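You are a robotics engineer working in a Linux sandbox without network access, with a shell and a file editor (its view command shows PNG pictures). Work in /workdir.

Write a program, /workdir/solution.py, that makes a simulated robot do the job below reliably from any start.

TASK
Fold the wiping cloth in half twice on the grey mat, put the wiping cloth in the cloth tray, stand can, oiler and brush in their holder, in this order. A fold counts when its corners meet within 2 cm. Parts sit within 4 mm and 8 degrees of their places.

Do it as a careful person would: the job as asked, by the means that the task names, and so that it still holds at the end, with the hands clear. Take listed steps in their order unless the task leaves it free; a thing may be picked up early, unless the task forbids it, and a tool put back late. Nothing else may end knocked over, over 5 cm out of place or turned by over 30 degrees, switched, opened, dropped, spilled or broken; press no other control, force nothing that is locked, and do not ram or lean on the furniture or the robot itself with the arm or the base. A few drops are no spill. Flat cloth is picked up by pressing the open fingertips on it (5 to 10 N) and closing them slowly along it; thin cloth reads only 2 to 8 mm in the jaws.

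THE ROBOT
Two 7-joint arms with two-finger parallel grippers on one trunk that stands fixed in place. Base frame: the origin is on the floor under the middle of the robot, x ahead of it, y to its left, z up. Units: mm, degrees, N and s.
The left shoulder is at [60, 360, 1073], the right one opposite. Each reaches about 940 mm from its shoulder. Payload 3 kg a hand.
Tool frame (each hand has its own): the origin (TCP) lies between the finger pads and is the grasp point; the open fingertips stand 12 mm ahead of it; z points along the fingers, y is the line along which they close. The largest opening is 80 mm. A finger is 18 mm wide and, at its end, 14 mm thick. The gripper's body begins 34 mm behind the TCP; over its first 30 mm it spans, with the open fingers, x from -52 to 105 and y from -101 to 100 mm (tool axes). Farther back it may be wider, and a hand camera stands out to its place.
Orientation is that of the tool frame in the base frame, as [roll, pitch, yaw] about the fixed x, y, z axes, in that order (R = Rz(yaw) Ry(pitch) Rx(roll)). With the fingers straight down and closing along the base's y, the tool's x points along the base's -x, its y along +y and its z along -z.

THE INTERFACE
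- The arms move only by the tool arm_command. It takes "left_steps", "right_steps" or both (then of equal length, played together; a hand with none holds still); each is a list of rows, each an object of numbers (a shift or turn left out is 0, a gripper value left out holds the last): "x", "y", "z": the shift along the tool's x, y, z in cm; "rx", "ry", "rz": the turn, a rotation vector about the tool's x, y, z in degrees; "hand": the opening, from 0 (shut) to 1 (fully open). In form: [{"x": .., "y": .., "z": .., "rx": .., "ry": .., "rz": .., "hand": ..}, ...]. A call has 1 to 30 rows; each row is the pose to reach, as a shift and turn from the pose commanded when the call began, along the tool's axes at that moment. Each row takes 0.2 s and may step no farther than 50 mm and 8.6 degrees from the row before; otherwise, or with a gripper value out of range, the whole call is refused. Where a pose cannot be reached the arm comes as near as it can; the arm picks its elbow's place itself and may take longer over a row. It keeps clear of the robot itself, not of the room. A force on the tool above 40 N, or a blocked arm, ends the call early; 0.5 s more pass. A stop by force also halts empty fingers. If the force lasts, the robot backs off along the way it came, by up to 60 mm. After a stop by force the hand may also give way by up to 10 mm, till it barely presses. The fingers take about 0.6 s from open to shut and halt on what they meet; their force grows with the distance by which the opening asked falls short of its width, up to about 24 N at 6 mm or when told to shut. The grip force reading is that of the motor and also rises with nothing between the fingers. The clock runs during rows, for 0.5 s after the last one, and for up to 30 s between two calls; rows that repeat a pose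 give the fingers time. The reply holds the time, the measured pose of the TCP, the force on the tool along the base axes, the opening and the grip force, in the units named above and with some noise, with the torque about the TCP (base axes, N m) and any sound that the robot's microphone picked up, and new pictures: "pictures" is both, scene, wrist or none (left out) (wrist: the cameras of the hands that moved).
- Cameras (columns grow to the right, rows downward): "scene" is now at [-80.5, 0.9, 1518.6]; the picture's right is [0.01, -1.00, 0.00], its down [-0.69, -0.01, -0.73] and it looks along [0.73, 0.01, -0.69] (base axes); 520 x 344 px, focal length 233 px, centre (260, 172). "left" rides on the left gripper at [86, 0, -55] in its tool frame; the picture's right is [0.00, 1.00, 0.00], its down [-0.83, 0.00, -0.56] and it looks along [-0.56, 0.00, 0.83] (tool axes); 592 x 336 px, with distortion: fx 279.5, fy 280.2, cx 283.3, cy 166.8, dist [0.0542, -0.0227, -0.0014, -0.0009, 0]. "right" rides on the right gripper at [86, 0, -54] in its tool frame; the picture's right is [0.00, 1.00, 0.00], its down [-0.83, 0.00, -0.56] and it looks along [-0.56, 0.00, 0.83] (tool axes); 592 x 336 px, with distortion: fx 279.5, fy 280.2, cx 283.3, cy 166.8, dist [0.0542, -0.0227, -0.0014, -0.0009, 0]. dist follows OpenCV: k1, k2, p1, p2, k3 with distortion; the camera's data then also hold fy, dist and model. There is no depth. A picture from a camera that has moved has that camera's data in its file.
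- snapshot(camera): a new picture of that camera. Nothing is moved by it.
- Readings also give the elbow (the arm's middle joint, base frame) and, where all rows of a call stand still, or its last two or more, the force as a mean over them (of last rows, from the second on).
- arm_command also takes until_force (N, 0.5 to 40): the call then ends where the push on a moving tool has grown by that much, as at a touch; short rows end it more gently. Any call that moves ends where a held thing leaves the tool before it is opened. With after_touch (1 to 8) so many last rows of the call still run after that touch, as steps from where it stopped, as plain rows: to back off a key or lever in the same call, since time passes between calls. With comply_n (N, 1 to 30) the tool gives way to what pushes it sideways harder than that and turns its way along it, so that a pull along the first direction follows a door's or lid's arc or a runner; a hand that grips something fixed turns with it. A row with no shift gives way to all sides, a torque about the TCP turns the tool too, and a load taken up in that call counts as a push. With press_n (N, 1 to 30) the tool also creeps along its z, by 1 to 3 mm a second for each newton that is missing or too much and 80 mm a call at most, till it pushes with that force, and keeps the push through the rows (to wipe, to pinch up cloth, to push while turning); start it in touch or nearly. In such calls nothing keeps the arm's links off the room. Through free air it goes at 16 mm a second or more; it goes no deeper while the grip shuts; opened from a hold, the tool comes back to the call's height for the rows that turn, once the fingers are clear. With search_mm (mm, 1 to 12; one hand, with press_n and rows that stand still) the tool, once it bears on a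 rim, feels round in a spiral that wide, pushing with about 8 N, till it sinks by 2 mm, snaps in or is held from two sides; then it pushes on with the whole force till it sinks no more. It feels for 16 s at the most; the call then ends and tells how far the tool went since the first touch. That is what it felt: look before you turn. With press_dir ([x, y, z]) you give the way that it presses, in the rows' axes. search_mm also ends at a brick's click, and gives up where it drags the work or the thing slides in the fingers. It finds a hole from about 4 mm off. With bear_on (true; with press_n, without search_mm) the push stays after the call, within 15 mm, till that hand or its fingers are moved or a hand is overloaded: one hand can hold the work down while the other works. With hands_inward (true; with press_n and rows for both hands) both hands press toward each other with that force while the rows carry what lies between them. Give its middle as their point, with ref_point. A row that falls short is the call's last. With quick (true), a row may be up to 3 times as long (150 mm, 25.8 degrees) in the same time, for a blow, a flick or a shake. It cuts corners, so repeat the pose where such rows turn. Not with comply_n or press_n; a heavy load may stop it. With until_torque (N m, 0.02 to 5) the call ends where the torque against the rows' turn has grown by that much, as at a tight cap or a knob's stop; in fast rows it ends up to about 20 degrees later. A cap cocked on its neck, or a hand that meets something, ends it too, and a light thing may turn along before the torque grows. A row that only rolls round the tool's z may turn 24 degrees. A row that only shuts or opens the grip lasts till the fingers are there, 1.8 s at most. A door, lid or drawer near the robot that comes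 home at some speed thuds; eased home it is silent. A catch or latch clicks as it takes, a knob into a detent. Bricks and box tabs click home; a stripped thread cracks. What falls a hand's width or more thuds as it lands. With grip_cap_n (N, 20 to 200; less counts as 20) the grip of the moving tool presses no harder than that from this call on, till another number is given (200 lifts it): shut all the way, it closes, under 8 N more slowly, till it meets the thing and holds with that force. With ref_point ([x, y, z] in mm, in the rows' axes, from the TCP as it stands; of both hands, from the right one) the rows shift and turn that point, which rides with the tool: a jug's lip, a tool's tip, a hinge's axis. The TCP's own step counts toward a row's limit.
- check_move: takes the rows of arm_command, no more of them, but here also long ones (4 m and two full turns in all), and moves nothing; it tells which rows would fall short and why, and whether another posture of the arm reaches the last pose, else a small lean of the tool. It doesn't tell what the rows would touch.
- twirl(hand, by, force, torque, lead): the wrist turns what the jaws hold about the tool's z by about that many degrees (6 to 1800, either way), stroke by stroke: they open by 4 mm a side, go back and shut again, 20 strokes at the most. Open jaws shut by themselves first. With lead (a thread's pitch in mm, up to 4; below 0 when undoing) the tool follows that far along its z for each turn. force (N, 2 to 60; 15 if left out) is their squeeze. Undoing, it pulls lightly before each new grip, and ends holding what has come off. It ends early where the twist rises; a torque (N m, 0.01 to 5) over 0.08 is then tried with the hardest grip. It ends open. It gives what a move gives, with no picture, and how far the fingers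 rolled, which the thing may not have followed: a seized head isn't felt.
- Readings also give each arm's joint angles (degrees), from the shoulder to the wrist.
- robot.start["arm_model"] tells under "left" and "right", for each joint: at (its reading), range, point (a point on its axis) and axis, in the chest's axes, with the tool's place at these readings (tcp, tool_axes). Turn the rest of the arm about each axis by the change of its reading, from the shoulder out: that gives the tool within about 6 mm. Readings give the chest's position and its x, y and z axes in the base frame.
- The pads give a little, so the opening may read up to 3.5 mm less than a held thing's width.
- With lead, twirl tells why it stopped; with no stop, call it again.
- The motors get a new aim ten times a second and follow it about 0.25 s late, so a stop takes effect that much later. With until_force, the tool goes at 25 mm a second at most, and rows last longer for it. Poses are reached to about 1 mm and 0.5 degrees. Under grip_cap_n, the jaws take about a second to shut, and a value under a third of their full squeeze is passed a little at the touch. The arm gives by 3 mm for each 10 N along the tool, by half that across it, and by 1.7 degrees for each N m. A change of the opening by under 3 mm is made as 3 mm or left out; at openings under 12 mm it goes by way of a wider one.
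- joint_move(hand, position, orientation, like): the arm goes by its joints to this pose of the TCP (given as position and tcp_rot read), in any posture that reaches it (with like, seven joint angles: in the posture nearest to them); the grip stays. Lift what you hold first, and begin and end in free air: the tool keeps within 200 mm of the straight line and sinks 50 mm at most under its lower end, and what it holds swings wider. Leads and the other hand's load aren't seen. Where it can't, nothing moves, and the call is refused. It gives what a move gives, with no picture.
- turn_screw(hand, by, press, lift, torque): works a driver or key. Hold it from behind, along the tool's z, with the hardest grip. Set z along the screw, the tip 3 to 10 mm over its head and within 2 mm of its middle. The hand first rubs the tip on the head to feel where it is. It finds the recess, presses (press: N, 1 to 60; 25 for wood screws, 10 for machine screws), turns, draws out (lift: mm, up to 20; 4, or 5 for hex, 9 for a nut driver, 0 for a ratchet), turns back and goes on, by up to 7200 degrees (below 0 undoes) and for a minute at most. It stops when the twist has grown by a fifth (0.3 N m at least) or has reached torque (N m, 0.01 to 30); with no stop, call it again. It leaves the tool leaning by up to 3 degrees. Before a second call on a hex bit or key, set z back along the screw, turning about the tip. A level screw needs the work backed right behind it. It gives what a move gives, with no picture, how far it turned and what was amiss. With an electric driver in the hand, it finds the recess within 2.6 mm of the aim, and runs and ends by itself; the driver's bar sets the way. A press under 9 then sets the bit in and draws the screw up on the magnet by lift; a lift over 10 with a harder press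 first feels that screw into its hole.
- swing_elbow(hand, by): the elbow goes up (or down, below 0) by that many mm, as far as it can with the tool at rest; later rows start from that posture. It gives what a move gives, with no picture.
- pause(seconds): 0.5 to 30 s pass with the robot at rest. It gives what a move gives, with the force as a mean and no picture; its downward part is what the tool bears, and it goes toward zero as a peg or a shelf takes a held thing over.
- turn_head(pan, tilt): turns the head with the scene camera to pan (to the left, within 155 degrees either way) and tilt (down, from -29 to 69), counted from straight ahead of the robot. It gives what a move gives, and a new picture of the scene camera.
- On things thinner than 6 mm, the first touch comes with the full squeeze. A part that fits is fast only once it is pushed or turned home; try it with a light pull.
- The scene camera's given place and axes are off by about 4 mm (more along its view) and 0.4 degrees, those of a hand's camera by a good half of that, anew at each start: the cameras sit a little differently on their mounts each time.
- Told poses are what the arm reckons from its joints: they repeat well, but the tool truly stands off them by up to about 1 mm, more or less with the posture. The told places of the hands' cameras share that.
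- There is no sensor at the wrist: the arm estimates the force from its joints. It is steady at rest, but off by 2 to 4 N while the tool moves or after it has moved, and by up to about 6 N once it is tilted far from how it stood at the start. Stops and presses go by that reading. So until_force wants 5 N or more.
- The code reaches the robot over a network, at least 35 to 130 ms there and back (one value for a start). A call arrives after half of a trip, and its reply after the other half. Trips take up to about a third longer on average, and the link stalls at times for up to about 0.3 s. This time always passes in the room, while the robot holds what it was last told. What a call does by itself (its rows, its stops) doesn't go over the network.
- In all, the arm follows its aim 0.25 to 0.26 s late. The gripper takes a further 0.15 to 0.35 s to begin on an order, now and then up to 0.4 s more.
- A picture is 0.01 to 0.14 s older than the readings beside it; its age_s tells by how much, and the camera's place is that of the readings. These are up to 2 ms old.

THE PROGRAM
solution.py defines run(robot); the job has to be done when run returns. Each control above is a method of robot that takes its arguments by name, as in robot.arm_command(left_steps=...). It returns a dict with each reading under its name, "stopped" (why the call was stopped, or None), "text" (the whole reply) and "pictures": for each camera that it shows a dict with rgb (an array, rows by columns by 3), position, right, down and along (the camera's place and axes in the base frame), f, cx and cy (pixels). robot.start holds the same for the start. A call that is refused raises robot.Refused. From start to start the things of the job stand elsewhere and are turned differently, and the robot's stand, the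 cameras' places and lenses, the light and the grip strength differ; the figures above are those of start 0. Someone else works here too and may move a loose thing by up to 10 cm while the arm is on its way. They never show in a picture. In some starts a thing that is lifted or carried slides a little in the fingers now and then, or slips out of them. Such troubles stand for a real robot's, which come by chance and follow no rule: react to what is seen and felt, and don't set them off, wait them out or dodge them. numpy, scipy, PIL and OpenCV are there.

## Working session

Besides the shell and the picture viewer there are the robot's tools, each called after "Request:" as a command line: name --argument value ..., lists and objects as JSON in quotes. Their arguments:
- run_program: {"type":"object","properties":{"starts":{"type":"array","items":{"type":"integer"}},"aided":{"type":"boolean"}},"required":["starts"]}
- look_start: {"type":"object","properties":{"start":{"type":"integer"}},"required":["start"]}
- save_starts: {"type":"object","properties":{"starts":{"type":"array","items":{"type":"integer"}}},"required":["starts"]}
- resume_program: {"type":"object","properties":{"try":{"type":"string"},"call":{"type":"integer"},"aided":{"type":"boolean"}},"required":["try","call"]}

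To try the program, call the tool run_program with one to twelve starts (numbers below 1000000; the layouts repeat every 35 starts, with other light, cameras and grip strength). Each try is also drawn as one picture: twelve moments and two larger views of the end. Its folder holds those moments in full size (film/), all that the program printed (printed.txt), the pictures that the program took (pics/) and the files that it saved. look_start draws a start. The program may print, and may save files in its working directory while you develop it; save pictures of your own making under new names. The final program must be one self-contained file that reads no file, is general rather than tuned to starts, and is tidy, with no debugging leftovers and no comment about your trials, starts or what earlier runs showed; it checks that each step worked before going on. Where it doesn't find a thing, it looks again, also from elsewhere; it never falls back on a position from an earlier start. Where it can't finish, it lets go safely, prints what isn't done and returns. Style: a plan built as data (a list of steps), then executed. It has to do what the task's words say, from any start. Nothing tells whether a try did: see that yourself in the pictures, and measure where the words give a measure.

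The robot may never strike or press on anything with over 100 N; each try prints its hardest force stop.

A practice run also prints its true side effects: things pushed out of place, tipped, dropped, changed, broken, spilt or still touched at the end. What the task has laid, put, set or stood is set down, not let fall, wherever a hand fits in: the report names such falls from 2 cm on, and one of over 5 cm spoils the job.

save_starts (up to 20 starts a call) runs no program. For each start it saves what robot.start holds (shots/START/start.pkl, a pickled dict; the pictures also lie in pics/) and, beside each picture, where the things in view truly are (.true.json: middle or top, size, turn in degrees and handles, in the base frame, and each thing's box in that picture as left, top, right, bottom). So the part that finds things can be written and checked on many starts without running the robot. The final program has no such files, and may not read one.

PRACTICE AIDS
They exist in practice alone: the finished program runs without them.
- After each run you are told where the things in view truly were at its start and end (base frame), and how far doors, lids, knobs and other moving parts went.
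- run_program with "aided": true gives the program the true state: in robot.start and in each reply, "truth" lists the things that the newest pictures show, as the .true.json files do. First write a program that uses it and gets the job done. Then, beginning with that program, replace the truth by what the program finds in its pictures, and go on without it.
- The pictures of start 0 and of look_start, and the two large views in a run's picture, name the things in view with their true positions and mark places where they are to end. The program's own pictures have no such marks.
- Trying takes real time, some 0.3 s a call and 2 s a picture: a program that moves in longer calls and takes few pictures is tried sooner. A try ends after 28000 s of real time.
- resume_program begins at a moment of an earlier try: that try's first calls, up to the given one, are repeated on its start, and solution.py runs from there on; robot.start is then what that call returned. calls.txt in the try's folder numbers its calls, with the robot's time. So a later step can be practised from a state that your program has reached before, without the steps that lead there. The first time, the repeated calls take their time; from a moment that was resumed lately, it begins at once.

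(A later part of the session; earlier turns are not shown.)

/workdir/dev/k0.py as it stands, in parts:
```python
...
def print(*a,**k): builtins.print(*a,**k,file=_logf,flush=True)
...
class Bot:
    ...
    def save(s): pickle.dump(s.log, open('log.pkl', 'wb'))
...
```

```bash
cd /workdir; cat dev/k2.py; cat dev/e11.py; cat dev/tail.py; cat dev/mont.py; cat dev/mock.py
```

```text
def gather(b,hands,g0,g1,f):
    n=max(1,int((g0-g1)/3.3))
    return b.raw('pinch',press_n=f,**{h+'_steps':[{'hand':float(g)/80} for g in np.linspace(g0,g1,n+1)[1:]] for h in hands})
def final(b,hands,g0,g1,up=0,pictures='none'):
    if up: b.raw('ease',**{h+'_steps':[{'z':-up/10}] for h in hands})
    for _ in range(5):
        g0=max(b.last[h+'_opening'] for h in hands); n=max(1,int((g0-g1)/4))
        r=b.raw('shut',pictures=pictures,**{h+'_steps':[{'hand':float(g)/80} for g in [*np.linspace(g0,g1,n+1)[1:],g1]] for h in hands})
        if not r['stopped']: break
    return ' '.join(f"{r[h+'_opening']}/{r[h+'_grasp_force']:.0f}" for h in hands)
def spine(b,pl,pr,ang,g,gm,up,g1,f,lean,yc,x1,pull=0,pics=None):
    u=unit(pl-pr); off=12*np.sin(np.radians(lean)); pl=pl+off*u; pr=pr-off*u
    b.go('above',g=g,hold=1,left=[P(pl+u*d,z,ang-90,0,-lean) for d,z in((30,850),(0,790),(0,764))],right=[P(pr-u*d,z,ang+90,0,lean) for d,z in((30,850),(0,790),(0,764))])
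    c0=corners(b)
    press(b,BOTH,f); gather(b,BOTH,g,gm,f); o=final(b,BOTH,gm,g1,up,pics or 'none'); d=np.abs(corners(b)-c0)[:,0].astype(int)
    W=np.linalg.norm((b.pose('left')-b.pose('right'))[:2])+pull
    def both(*pts): return dict(left=[P((x,yc+W/2),z,-90,0,-lean) for x,z in pts],right=[P((x,yc-W/2),z,90,0,lean) for x,z in pts])
    b.go('lift',step=15,**rel(b,BOTH,z=70))
    xm=b.pose('left')[0]
    r=b.go('lift',step=20,hold=2,pictures=pics,**both((xm,925),(515,925),(515,815)))
    if pics: say(o,'>',r['left_opening'],r['right_opening'],'gath',*d,'hang',*[int(815-c[2]) for c in b.cloth['own_corners']])
    b.go('lay',step=12,**both((580,790),(x1-50,774),(x1,765+max(0,up-3))))
    opens(b,BOTH,30)
    b.go('up',step=15,**rel(b,BOTH,x=5,z=60))
def first(b,sg=1):
    A,B,C,D=corners(b); u=unit(A-B); v=V(u[1],-u[0])
    slide(b,(A+B)/2+50*v,angle(v),[((615,160),0)])
    b.go('view',left=P((600,170),950),g=60,pictures='wrist')
    A,B,C,D=corners(b); u=unit(A+D-B-C); v=V(u[1],-u[0]); ang=angle(v)
    spine(b,(A+D)/2-14*u,(B+C)/2+14*u,ang,40,11,0,2.5,7,0,160,725,1)
    b.go('view',left=P((600,170),950),right=P((560,-120),950,90),g=60,pictures='wrist')
    A,B,C,D=corners(b); u=unit(A+D-B-C); v=V(u[1],-u[0]); ang=angle(v); c=(A+B+C+D)/4+v*74
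    slide(b,c,ang,[((700,160),15*sg),((711,150),75*sg),((711,120),90*sg)])
    if sg>0: b.go('view',left=P((711,200),900,0),g=60)
    b.go('view',left=P((711,230),900,-90),g=60,pictures='wrist')
def second(b,g,gm,up,g1=3,f=10,sg=1,lean=9,iso=18,iss=18,bias=0):
    A,B,C,D=corners(b); v=unit(A+D-B-C)*-sg; u=V(-v[1],v[0]); ang=angle(v); p=(A+B+C+D)/4+v*bias
    po=p+u*sg*iso; ps=p+u*sg*(147-iss); pl,pr=(po,ps) if sg<0 else (ps,po)
    spine(b,pl,pr,ang,g,gm,up,g1,f,lean,100,712,0,'wrist')
    b.go('view',left=P((580,140),900),right=P((560,-120),950,90),g=80,pictures='wrist'); cloth(b,f'fold2 [{spread(b)}]')
def carry(b,T,g=50,out=12,g1=3,tilt=15,sg=1):
    R=['right']; c=corners(b).mean(0)+V(73,73*sg)
    if T=='side':
        slide(b,c,0,[((700,100),-30),((735,85),-90)],g=60,z=768); c=V(735,85)
        b.go('away',left=P((560,380),950),g=80)
        p=c-V(0,73-g/2+out)
        b.go('above',right=[P(p,850),P(p,768)],g=g,hold=1); press(b,R,6); gather(b,R,g,14,6); o=final(b,R,14,g1,0,'wrist'); s0=spread(b); zc=805
        b.go('drag',right=[P(p+V(5,-5),790),P(p+V(25,-25),zc),P((792,-60),zc),P((812,-115),792,0,3,-5),P((815,-175),772,0,4,-tilt)],step=10,pictures='wrist'); say('grab',o,s0,spread(b))
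        opens(b,R,25); b.go('up',step=10,right=[b.pose('right')+V(0,-5,10,0,0,0),P((815,-160),850,0,4,-tilt)])
    else:
        b.go('away',left=P((560,380),950),g=80)
        p=c+V(73-g/2+out,0)
        b.go('above',right=[P(p,850,90),P(p,768,90)],g=g,hold=1); press(b,R,6); gather(b,R,g,14,6); o=final(b,R,14,g1,0,'wrist'); s0=spread(b)
        b.go('lift',right=[P(p+V(-10,0),810,90),P(p+V(-60,0),880,90),P(p+V(-80,-30),950,90),P((565,-128),950,90),P((565,-128),875,90)],step=20,hold=2,pictures='wrist')
        b.go('drag',right=[P((660,-128),835,90),P((770,-128),805,90,3),P((862,-128),773,90,tilt)],step=10,pictures='wrist'); say('grab',o,s0,spread(b))
        opens(b,R,25); b.go('up',step=10,right=[b.pose('right')+V(5,0,12,0,3,0),P((850,-128),850,90,tilt)])
    b.go('view',right=P((720,-135),920,0),g=80,pictures='wrist'); cloth(b,f'tray [{spread(b)}]')
def run(robot):
    b = Bot(robot); k=start_id(robot)
    v={0:((70,12,0),('side',50,12)),
       1:((70,28,7),('near',50,12)),
       2:((80,28,7),('side',44,10)),
       3:((80,34,9),('near',44,10)),
       4:((70,22,6),('side',40,8,0)),
       5:((60,22,6),('near',40,8,0)),
       6:((60,12,0),('side',60,15)),
       7:((80,24,11),('near',60,15)),
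       8:((74,28,5),('side',50,16,0)),
       9:((64,28,7),('near',50,16,0))}[k]
    say(v)
    first(b); second(b,*v[0])
    if spread(b)<40 and b.cloth['top_z']>740: carry(b,*v[1])
    b.save()
_run=run
def run(robot):
    import traceback
    try: _run(robot)
    except Exception as e:
        print(traceback.format_exc()); say('ERROR',repr(e)[:200])
import sys,glob,os,numpy as np
from PIL import Image, ImageDraw
# mont.py run cols scale names...
runs=sys.argv[1].split(","); cols=int(sys.argv[2]); sc=float(sys.argv[3]); fs=[]
for run,n in [(sorted(glob.glob(f"/workdir/runs/{r}*"))[0],n) for r in runs for n in sys.argv[4:]]:
    fs+=sorted(glob.glob(f'{run}/pics/{n}*.png')) or sorted(glob.glob(f'{run}/{n}*.png'))
W,H=int(592*sc),int(344*sc)
im=Image.new('RGB',(W*cols,H*(-(-len(fs)//cols))))
for i,f in enumerate(fs):
    a=Image.open(f).convert('RGB'); k=min(W/a.width,H/a.height); a=a.resize((int(a.width*k),int(a.height*k)),Image.LANCZOS)
    ImageDraw.Draw(a).text((3,3),os.path.basename(f),fill=(255,0,0))
    im.paste(a,(i%cols*W,i//cols*H))
im.save('/workdir/pics/m.png')
"""kinematic stand-in for the robot: catches refused calls, reach limits and Python errors before a real try"""
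import sys,pickle,runpy,json,os,numpy as np
from scipy.spatial.transform import Rotation as Rot
class Refused(Exception): pass
def fk(m,q):
    R=np.eye(3); t=np.zeros(3); ax=[]; pt=[]
    for a,p,d in zip(m['axis'],m['point'],q-np.array(m['at'])):
        a=np.array(a); p=np.array(p); ax.append(R@a); pt.append(R@p+t)
        Q=Rot.from_rotvec(a*d,degrees=True).as_matrix(); t=t+R@(p-Q@p); R=R@Q
    return R@np.array(m['tcp'])+t,R@np.array(m['tool_axes']).T,np.array(ax),np.array(pt)
def ik(m,q,p,R):
    lo,hi=np.array(m['range']).T; p=p-[0,0,1073]
    for _ in range(40):
        t,Q,ax,pt=fk(m,q); e=np.r_[(p-t)/300,Rot.from_matrix(R@Q.T).as_rotvec()]
        if np.abs(e).max()<5e-4: break
        J=np.vstack([np.cross(ax,t-pt).T/300,ax.T]); w=np.where((q<lo+.1)|(q>hi-.1),.05,1.); J=J*w
        q=np.clip(q+np.degrees(w*(J.T@np.linalg.solve(J@J.T+2e-3*np.eye(6),e))),lo,hi)
    return q,np.linalg.norm(e[:3])*300,np.degrees(np.linalg.norm(e[3:]))
class Mock:
    Refused=Refused
    def __init__(s,k):
        s.start=pickle.load(open(f'/workdir/shots/{k}/start.pkl','rb')); s.start['truth']=json.load(open(f'/workdir/shots/{k}/pics/000_scene.true.json'))['things']; s.s=dict(s.start)
        s.q={h:np.array(s.start['arm_model'][h]['at']) for h in('left','right')}; s.n=0
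    def arm_command(s,**kw):
        assert kw.get('pictures','none') in ('both','scene','wrist','none'),kw
        s.n+=1
        for h in ('left','right'):
            rows=kw.get(h+'_steps')
            if rows is None: continue
            assert 1<=len(rows)<=30; json.dumps(rows)
            p=np.array(s.s[h+'_position']); R=Rot.from_euler('xyz',s.s[h+'_tcp_rot'],degrees=True); d0=np.zeros(3); w0=Rot.identity(); bad=None
            if 'until_force' in kw: rows=rows[:3]
            for r in rows:
                d=np.array([r.get(a,0) for a in 'xyz'])*10; w=Rot.from_rotvec([r.get('r'+a,0) for a in 'xyz'],degrees=True)
                assert np.linalg.norm(d-d0)<=50 and np.degrees((w0.inv()*w).magnitude())<=8.6,r
                d0,w0=d,w
                s.q[h],e,a=ik(s.start['arm_model'][h],s.q[h],p+R.apply(d),(R*w).as_matrix())
                if e>1 or a>.5 or s.q[h][3]<28: bad=(p+R.apply(d)).round(),round(e),round(a),s.q[h].round()
                if 'hand' in r: assert 0<=r['hand']<=1; s.s[h+'_opening']=max(4.5,r['hand']*80)
            if bad and '-q' not in sys.argv: print('  REACH',s.n,h,*bad)
            s.s[h+'_position']=list(p+R.apply(d0)); s.s[h+'_tcp_rot']=list((R*w0).as_euler('xyz',degrees=True))
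        return dict(s.s)
    def __getattr__(s,n): return lambda **kw: dict(s.s)
if __name__=='__main__':
    os.makedirs('/tmp/mock',exist_ok=True); os.chdir('/tmp/mock')
    runpy.run_path('/workdir/solution.py')['run'](Mock(int(sys.argv[1])))
```

```bash
cd /workdir/dev; python3 mont.py 016_start4 3 1 001 002 003 004 006 007 008 010 013; cp ../pics/m.png ../pics/m1.png; python3 mont.py 016_start4 3 1 014 016 017 019_left 020_left; cp ../pics/m.png ../pics/m2.png; cat ../runs/016_start4/log.txt | cut -c1-220; python3 -c "
import json
print(json.dumps(json.load(open('/workdir/shots/4/pics/000_scene.true.json')),indent=None))"
```

```text
      cloth [[604, 327, 741], [633, 33, 741], [926, 79, 741], [899, 343, 741]] [765.0, 195.0, 742.0] 0.95 765.0
[1] park t=2.3 stop=None | l [ 450.2  420.6 1050.    -0.1    0.1   -0.2] F[1.0, 0.3, -0.5] o=80.1 g=0.0 | r [ 449.9 -480.1 1049.6    0.     0.1    0.1] F[-0.1, -0.2, 0.8] o=80.1 g=0.1
      cloth [[604, 327, 741], [633, 33, 741], [926, 79, 741], [899, 343, 741]] [765.0, 195.0, 742.0] 0.95 765.0
[2] head t=3.5 stop=None | l [ 450.4  419.9 1050.1   -0.    -0.    -0. ] F[0.3, 0.2, -0.8] o=80.1 g=0.1 | r [ 449.8 -479.9 1049.9   -0.    -0.     0. ] F[-0.7, 0.1, 0.8] o=80.1 g=0.1
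      cloth [[604, 327, 741], [633, 33, 741], [926, 79, 741], [899, 343, 741]] [765.0, 195.0, 742.0] 0.95 765.0
[3] v t=6.5 stop=None | r [ 640.  -135.4 1000.1   -0.    -0.     0. ] F[-0.9, -0.4, 0.5] o=80.1 g=0.0
      cloth [[604, 327, 741], [633, 33, 741], [926, 79, 741], [899, 343, 741]] [765.0, 195.0, 742.0] 0.95 765.0
[4] v t=8.6 stop=None | r [ 720.  -300.  1020.1   -0.    -0.     0. ] F[-0.1, 0.7, 1.1] o=80.1 g=0.0
      cloth [[604, 327, 741], [633, 33, 741], [926, 79, 741], [899, 343, 741]] [765.0, 195.0, 742.0] 0.95 765.0
[5] v t=10.6 stop=None | r [ 630.3 -134.   900.1   -0.   -20.    -0. ] F[1.0, -1.9, -0.5] o=80.1 g=0.0
      cloth [[604, 327, 741], [633, 33, 741], [926, 79, 741], [899, 343, 741]] [765.0, 195.0, 742.0] 0.95 765.0
[6] v t=12.1 stop=None | r [ 629.8 -135.7  899.3   -0.2    0.     0.1] F[-1.5, -0.6, 0.8] o=80.1 g=0.1
      cloth [[604, 327, 741], [633, 33, 741], [926, 79, 741], [899, 343, 741]] [765.0, 195.0, 742.0] 0.95 765.0
[7] v t=15.5 stop=None | r [ 630.1 -135.   900.1   90.3    0.2   -0.3] F[-0.7, -0.7, -0.3] o=80.1 g=0.1
      cloth [[604, 327, 741], [633, 33, 741], [926, 79, 741], [899, 343, 741]] [765.0, 195.0, 742.0] 0.95 765.0
[8] v t=18.9 stop=None | r [ 630.2 -135.1  901.   179.8   -0.1    0.1] F[-0.3, 0.1, -0.1] o=80.1 g=0.1
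      cloth [[604, 327, 741], [633, 33, 741], [926, 79, 741], [899, 343, 741]] [765.0, 195.0, 742.0] 0.95 765.0
[9] v t=23.4 stop=None | r [ 629.9 -134.3  900.1   37.3   -0.3    0. ] F[-1.2, -0.4, -0.7] o=80.1 g=0.0
[10] v t=27.7 stop=None | r [ 630.2 -135.2  899.9  -89.8    0.3    0. ] F[-0.6, -0.7, -0.2] o=80.1 g=0.0
      cloth [[604, 327, 741], [633, 33, 741], [926, 79, 741], [899, 343, 741]] [765.0, 195.0, 742.0] 0.95 765.0
[11] v t=29.0 stop=None | r [ 650.2 -200.5  930.2  -89.7   -0.2   -9.8] F[-0.3, -1.1, 0.3] o=80.1 g=0.1
      cloth [[604, 327, 741], [633, 33, 741], [926, 79, 741], [899, 343, 741]] [765.0, 195.0, 742.0] 0.95 765.0
[12] v t=30.8 stop=None | r [ 779.8 -200.5  929.7  -90.1    0.1   -9.9] F[-2.4, -0.9, -0.4] o=80.1 g=0.1
      cloth [[604, 327, 741], [633, 33, 741], [926, 79, 741], [899, 343, 741]] [765.0, 195.0, 742.0] 0.95 765.0
[13] v t=34.5 stop=None | r [ 699.6 -300.1  930.4   -0.2    0.2   -0.2] F[0.9, 0.2, -0.7] o=80.1 g=0.0
      cloth [[604, 327, 741], [633, 33, 741], [926, 79, 741], [899, 343, 741]] [765.0, 195.0, 742.0] 0.95 765.0
[14] v t=38.9 stop=None | l [ 559.8  260.1 1050.4  -89.9    0.2  -45.1] F[1.6, 1.3, 0.6] o=80.1 g=0.2 | r [ 560.1  -59.8 1000.9    0.1   -0.2   -0.3] F[-1.0, -0.7, 1.8] o=80.1 g=0.1
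      cloth [[604, 327, 741], [633, 33, 741], [926, 79, 741], [899, 343, 741]] [765.0, 195.0, 742.0] 0.95 765.0
[15] v t=42.4 stop=None | l [ 559.7  260.4 1049.5  -90.2   -0.1  -45.1] F[1.1, 1.4, -0.2] o=80.1 g=0.1 | r [560.2 -60.  999.7  89.9  -0.1   0.3] F[-0.7, -0.4, 0.6] o=80.1 g=0.1
      cloth [[604, 327, 741], [633, 33, 741], [926, 79, 741], [899, 343, 741]] [765.0, 195.0, 742.0] 0.95 765.0
{"time_s": 0.0, "things": [{"name": "wiping cloth", "centre": [765.0, 195.0, 742.0], "corners": [[899.0, 343.0, 741.0], [604.0, 327.0, 741.0], [633.0, 33.0, 741.0], [926.0, 79.0, 741.0]], "top_z": 765.0, "own_corners": [[604.0, 327.0, 741.0], [633.0, 33.0, 741.0], [926.0, 79.0, 741.0], [899.0, 343.0, 741.0]], "lies_open": 0.95, "box": [194, 133, 269, 184]}, {"name": "grey mat", "top": [760.0, 200.0, 740.0], "size": [420.0, 400.0], "yaw": -90.0}, {"name": "cloth tray", "top": [818.0, -135.0, 744.0], "size": [210.0, 210.0], "yaw": -90.0}, {"name": "cleaner can", "centre": [586.0, -308.0, 802.0], "size": [40.0, 40.0, 125.0], "yaw": -89.0, "tilt": 0, "foot_top_z": [740.0, 865.0], "box": [354, 171, 374, 202]}, {"name": "oiler", "centre": [734.0, -287.0, 792.0], "size": [28.0, 28.0, 104.0], "yaw": -116.0, "tilt": 0, "foot_top_z": [740.0, 844.0], "box": [345, 151, 355, 172]}, {"name": "dusting brush", "centre": [706.0, -337.0, 799.0], "size": [22.0, 22.0, 118.0], "yaw": -56.0, "tilt": 0, "foot_top_z": [740.0, 858.0], "box": [359, 151, 373, 177]}, {"name": "cloth tray", "centre": [818.0, -135.0, 755.0], "size": [220.0, 220.0, 30.0], "yaw": -90.0, "tilt": 0, "foot_top_z": [740.0, 770.0], "box": [284, 133, 340, 173]}]}
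```

View /workdir/pics/m1.png

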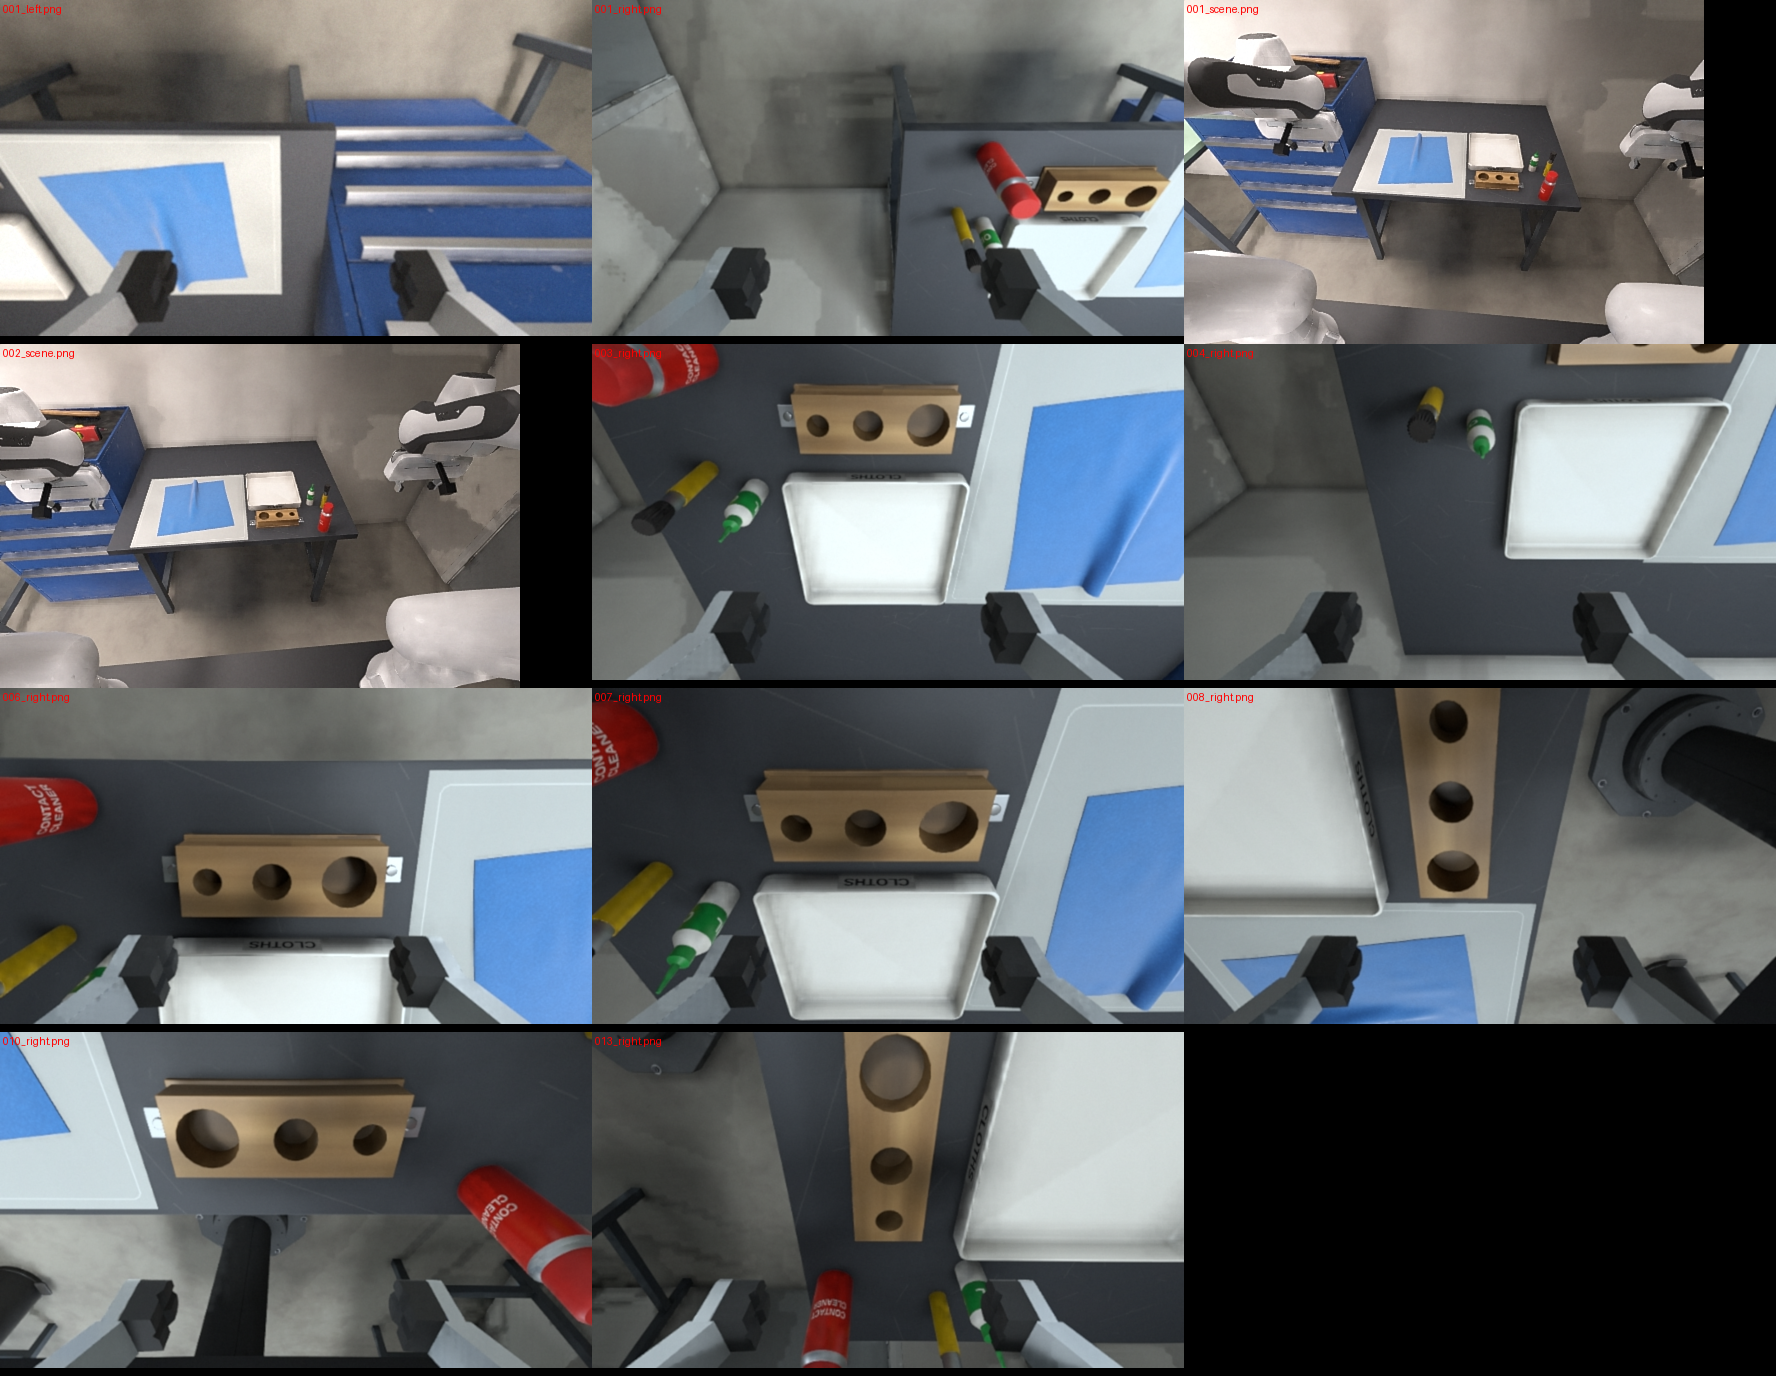

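View /workdir/pics/m2.png

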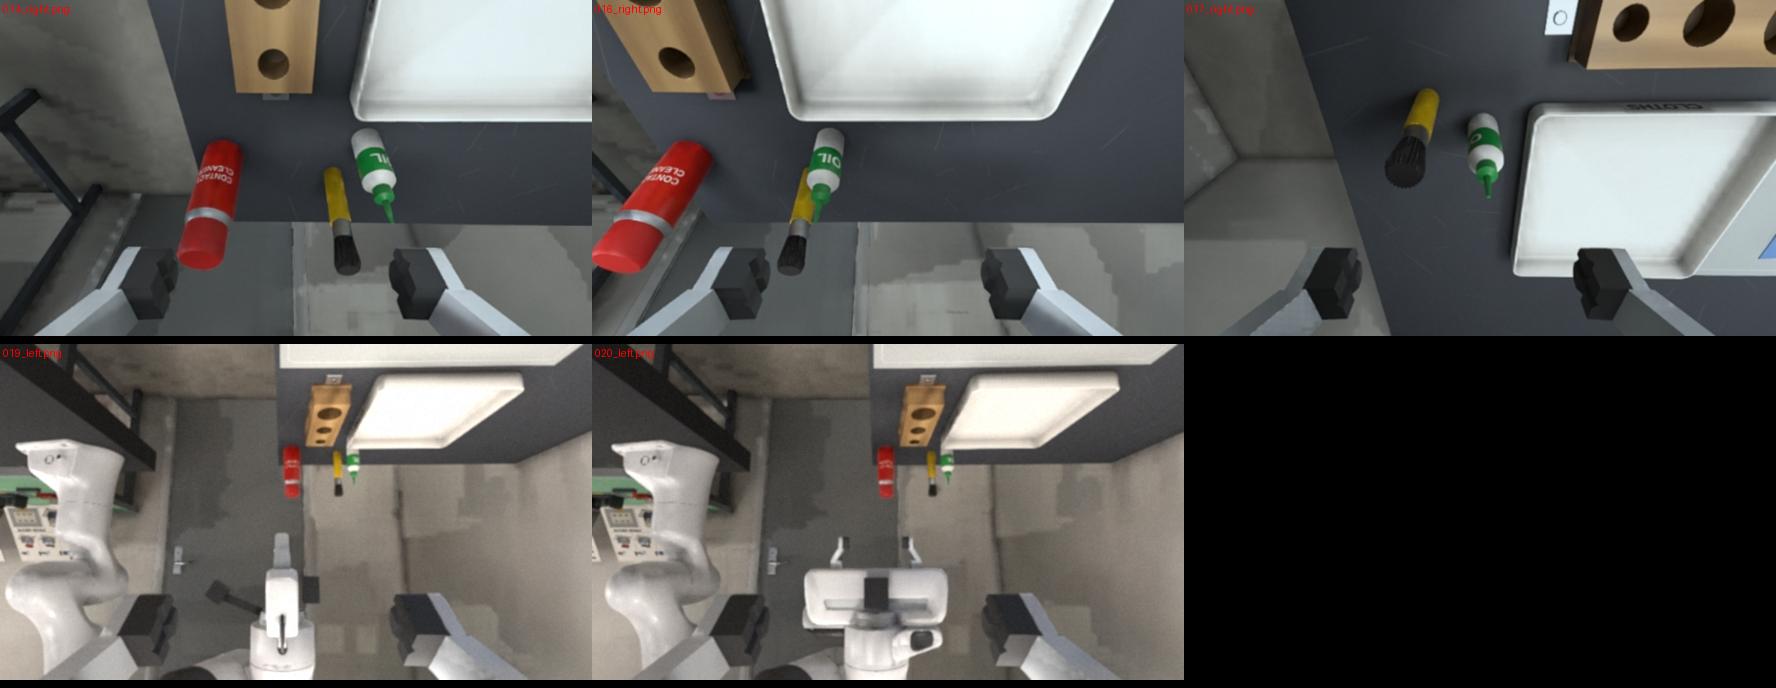

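```bash
cd /workdir/runs/016_start4/pics; cat 019_left.json; python3 -c "
from PIL import Image
a=Image.open('019_left.png').crop((180,170,400,336)).resize((880,664),Image.LANCZOS)
b=Image.open('020_left.png').crop((180,170,400,336)).resize((880,664),Image.LANCZOS)
c=Image.open('014_right.png').crop((160,110,420,290)).resize((880,609),Image.LANCZOS)
d=Image.open('007_right.png').crop((140,60,430,200)).resize((880,425),Image.LANCZOS)
im=Image.new('RGB',(1760,1280)); im.paste(a,(0,0)); im.paste(b,(880,0)); im.paste(c,(0,664)); im.paste(d,(880,664)); im.save('/workdir/pics/m.png')"
```

```text
{"position": [559.2, 360.1, 1028.0], "right": [1.0, 0.0051, 0.0018], "down": [-0.0008, -0.186, 0.9825], "along": [0.0054, -0.9825, -0.186], "f": 279.5, "cx": 283.3, "cy": 166.8, "fy": 280.2, "dist": [0.0542, -0.0227, -0.0014, -0.0009, 0], "model": "radial", "age_s": 0.041}
```

View /workdir/pics/m.png

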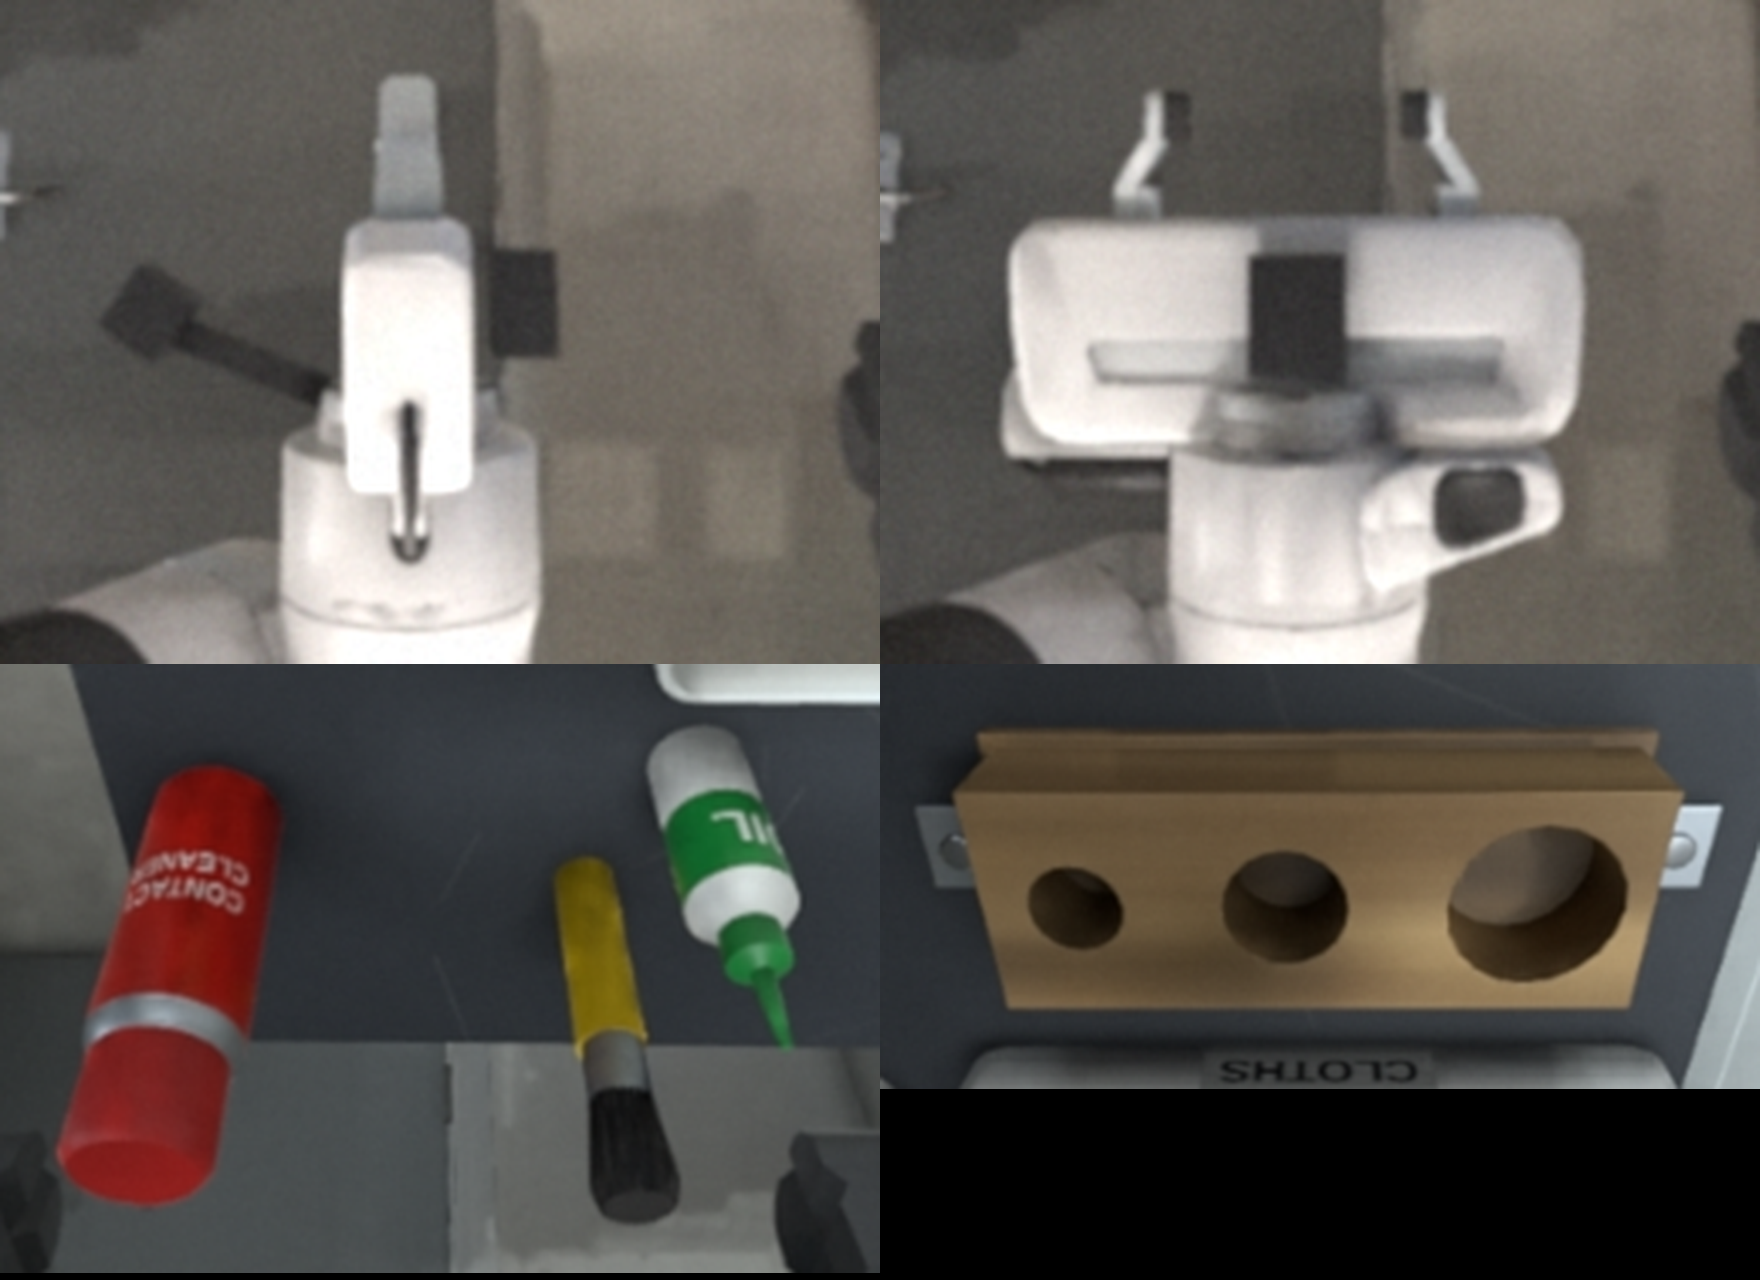

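```bash
cd /workdir/dev; cat > cam.py <<'E'
import numpy as np, cv2, json, glob, pickle
from PIL import Image
def load(path):
    d=json.load(open(path+'.json')); d['rgb']=np.array(Image.open(path+'.png').convert('RGB')); return d
class Cam:
    def __init__(s,d):
        s.rgb=d['rgb']; s.p=np.array(d['position'],float); R=np.array([d['right'],d['down'],d['along']],float).T
        u,_,vt=np.linalg.svd(R); s.R=u@vt
        s.K=np.array([[d['f'],0,d['cx']],[0,d.get('fy',d['f']),d['cy']],[0,0,1]]); s.d=np.array(d.get('dist',[0]*5),float)
    def proj(s,X):
        X=np.asarray(X,float); c=(X-s.p)@s.R; x=c[...,0]/c[...,2]; y=c[...,1]/c[...,2]; r=x*x+y*y; k1,k2,p1,p2,k3=s.d
        q=1+r*(k1+r*(k2+r*k3))
        return np.stack([s.K[0,0]*(x*q+2*p1*x*y+p2*(r+2*x*x))+s.K[0,2],s.K[1,1]*(y*q+p1*(r+2*y*y)+2*p2*x*y)+s.K[1,2]],-1)
    def rays(s,uv):
        n=cv2.undistortPoints(np.asarray(uv,float).reshape(-1,1,2),s.K,s.d).reshape(-1,2)
        return np.c_[n,np.ones(len(n))]@s.R.T
    def onto(s,uv,z):
        r=s.rays(uv); return (s.p+r*((z-s.p[2])/r[:,2:]))[:,:2]
    def warp(s,X):
        uv=s.proj(X).astype(np.float32); return cv2.remap(s.rgb,uv[...,0],uv[...,1],cv2.INTER_CUBIC)
E
cat > m1.py <<'E'
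from cam import *
from scipy.optimize import least_squares
from scipy.spatial.transform import Rotation as Rot
np.set_printoptions(precision=2,suppress=True,linewidth=200)
for run,names in (('016_start4','003 006 007 008 010 013'),('016_start2','003 004 005 007 008 009 012')):
    cams=[Cam(load(f'../runs/{run}/pics/{n}_right')) for n in names.split()]
    H=np.array([[630,-82,23],[630,-140,16],[630,-187,12.]]); z=788
    for win in (7,4,2.5):
        obs=[]
        for c in cams:
            g=c.rgb.astype(np.float32); g=np.log(g[...,0]+10); P=[];I=[]
            for i,(x,y,r) in enumerate(H):
                a=np.linspace(0,2*np.pi,60,endpoint=False); t=np.linspace(-win,win,41)
                X=np.stack([x+(r+t)*np.cos(a)[:,None],y+(r+t)*np.sin(a)[:,None],z+0*a[:,None]*t],-1); uv=c.proj(X).astype(np.float32)
                ok=((uv>2)&(uv<(589,333))).all((1,2))
                pr=cv2.remap(g,uv[...,0],uv[...,1],cv2.INTER_CUBIC); e=np.exp(pr); d=np.gradient(e,axis=1); j=d.argmax(1); ok&=(j>0)&(j<40)&(d.max(1)>0.5*win/4)
                P+=list(uv[np.arange(60),j][ok]); I+=[i]*ok.sum()
            if len(P)>10: obs.append((c,c.rays(P)@c.R,np.array(I)))
        def res(p,cal):
            H=p[:9].reshape(3,3); z=p[9]; out=[p[10:13]/2.3*3,p[13:16]/.25*3]
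            for c,n,I in obs:
                R=c.R@Rot.from_rotvec(p[13:16]*cal,degrees=True).as_matrix(); o=c.p+c.R@p[10:13]*cal; r=n@R.T; xy=(o+r*((z-o[2])/r[:,2:]))[:,:2]
                out.append(np.linalg.norm(xy-H[I,:2],axis=1)-H[I,2])
            return np.concatenate(out)
        for cal in (0,1):
            s=least_squares(res,np.r_[H.ravel(),z,np.zeros(6)],args=(cal,),loss='soft_l1',f_scale=.5)
            if win<3: print(run,cal,s.x,np.median(np.abs(s.fun)))
        H=s.x[:9].reshape(3,3); z=s.x[9]
E
python3 m1.py
```

```text
016_start4 0 [ 630.81  -88.85   19.66  632.86 -142.18   13.09  632.22 -183.38    8.32  798.59    0.      0.     -0.      0.      0.      0.  ] 0.9202388294357471
016_start4 1 [ 630.48  -88.09   19.69  632.1  -142.05   13.33  632.02 -183.94    8.51  793.01    0.52   -0.15    2.08    0.75   -0.02   -0.22] 0.7670525037051239
016_start2 0 [ 631.06  -83.46   20.56  631.01 -141.11   14.49  631.63 -189.18   10.51  777.91    0.     -0.      0.      0.     -0.     -0.  ] 1.273439518422899
016_start2 1 [ 631.35  -85.66   19.7   631.27 -140.89   13.94  631.82 -186.77   10.1   784.56    0.2     2.42    3.28    0.02   -0.02   -0.02] 1.1341844235843315
```

```bash
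cd /workdir/dev; cat > m2.py <<'E'
from cam import *
ims=[]
for run,names in (('016_start4','003 006 007 008 010 013'),('016_start2','003 004 005 007 008 009')):
    col=[]
    for n in names.split():
        c=Cam(load(f'../runs/{run}/pics/{n}_right'))
        x,y=np.meshgrid(np.arange(680,585,-.4),np.arange(-30,-240,-.4),indexing='ij')
        im=c.warp(np.stack([x,y,0*x+785],-1)).copy()
        for gx in range(590,680,10): im[int((680-gx)/.4),::4]=(0,255,255)
        for gy in range(-40,-240,-10): im[::4,int((-30-gy)/.4)]=(0,255,255)
        col.append(im)
    ims.append(np.vstack(col))
Image.fromarray(np.hstack(ims)).save('../pics/m.png')
E
python3 m2.py
```

```text
(no output)
```

View /workdir/pics/m.png

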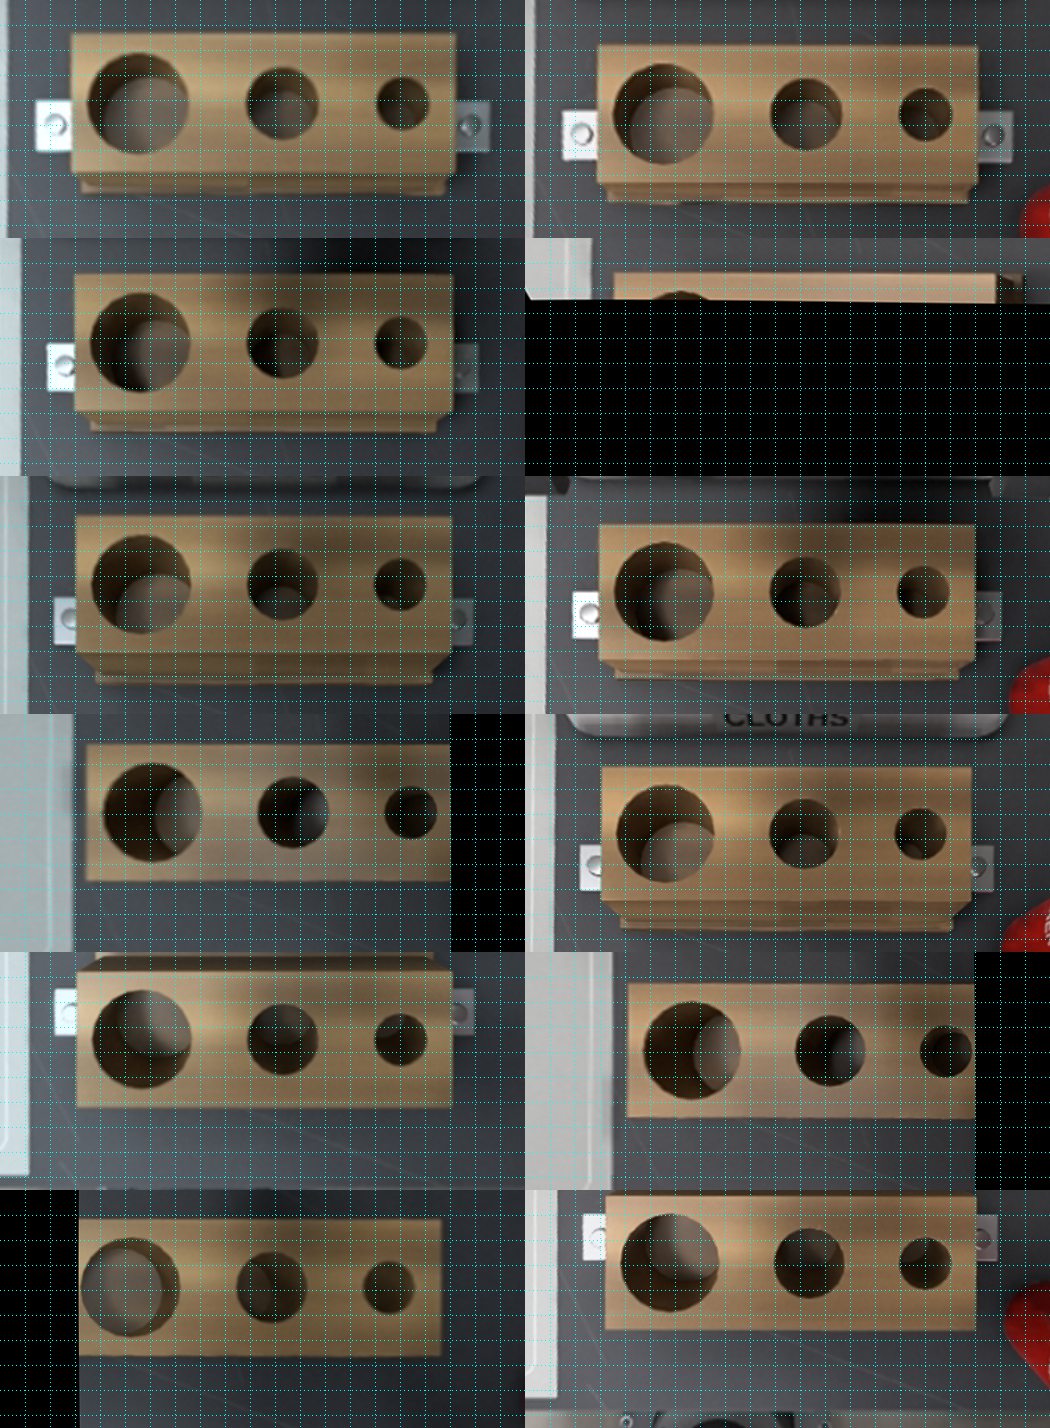

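```bash
cd /workdir/dev; sed -i 's/H=np.array(\[\[630,-82,23\],\[630,-140,16\],\[630,-187,12.\]\]); z=788/H=np.array([[642,-83,21],[642,-143,15],[642,-193,11.]]); z=774/; s/for win in (7,4,2.5)/for win in (6,5,4,2.5,2.5)/' m1.py; python3 m1.py
```

```text
016_start4 0 [ 641.55  -83.84   20.88  641.5  -143.22   14.96  641.45 -192.81   10.99  776.03    0.     -0.     -0.     -0.     -0.     -0.  ] 0.18677492902717852
016_start4 1 [ 641.54  -83.78   20.93  641.55 -143.28   15.    641.55 -192.98   11.02  776.06   -0.17   -0.17   -0.47   -0.07    0.01   -0.05] 0.16965992957313247
016_start4 0 [ 641.54  -83.84   20.88  641.5  -143.2    14.96  641.46 -192.82   11.01  776.07   -0.      0.      0.     -0.     -0.      0.  ] 0.1879911122178406
016_start4 1 [ 641.55  -83.74   20.94  641.55 -143.26   15.    641.56 -193.01   11.04  776.02   -0.19   -0.24   -0.53   -0.08    0.02   -0.04] 0.1674834066279054
016_start2 0 [ 640.73  -88.65   18.65  641.31 -142.44   13.69  641.27 -187.18   10.53  791.43   -0.      0.     -0.     -0.     -0.     -0.  ] 1.2427705650327683
016_start2 1 [ 640.63  -89.3    18.42  641.16 -142.41   13.5   641.17 -186.55   10.41  792.55   -0.28    0.72    1.46    0.11    0.03    0.02] 1.2566310585205827
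016_start2 0 [ 640.12  -89.06   18.21  641.41 -142.76   13.9   641.29 -186.36   10.6   792.26   -0.     -0.      0.     -0.     -0.      0.  ] 1.1495876091584343
016_start2 1 [ 640.03  -89.41   18.08  641.31 -142.71   13.79  641.24 -185.99   10.52  792.73   -0.09    0.42    1.01    0.09    0.02   -0.01] 1.1449026935241067
```

```bash
cd /workdir/dev; cat > m3.py <<'E'
from cam import *
from PIL import ImageDraw
ims=[]
for run,n,k in (('016_start4','014_right',4),('016_start4','019_left',4),('016_start2','014_right',2)):
  T={t['name']:t for t in json.load(open(f'../shots/{k}/pics/000_scene.true.json'))['things']}
  c=Cam(load(f'../runs/{run}/pics/{n}'))
  row=[]
  for name in ('cleaner can','oiler','dusting brush'):
    o=np.array(T[name]['centre'][:2]+[740.]); d=o-c.p; d[2]=0; d/=np.linalg.norm(d); u=np.array([d[1],-d[0],0])
    z,s=np.meshgrid(np.arange(150,-25,-.25),np.arange(-30,30,.25),indexing='ij')
    im=c.warp(o+s[...,None]*u+z[...,None]*[0,0,1]).copy()
    for g in range(-20,150,10): im[int((150-g)/.25),::4]=(0,255,255)
    for g in range(-20,30,10): im[::4,int((g+30)/.25)]=(0,255,255)
    im=Image.fromarray(im); D=ImageDraw.Draw(im)
    for g in range(0,150,20): D.text((0,int((150-g)/.25)),str(g),fill=(255,255,0))
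    row.append(np.array(im))
  ims.append(np.hstack(row))
Image.fromarray(np.hstack(ims)).save('../pics/m.png')
E
python3 m3.py
```

```text
(no output)
```

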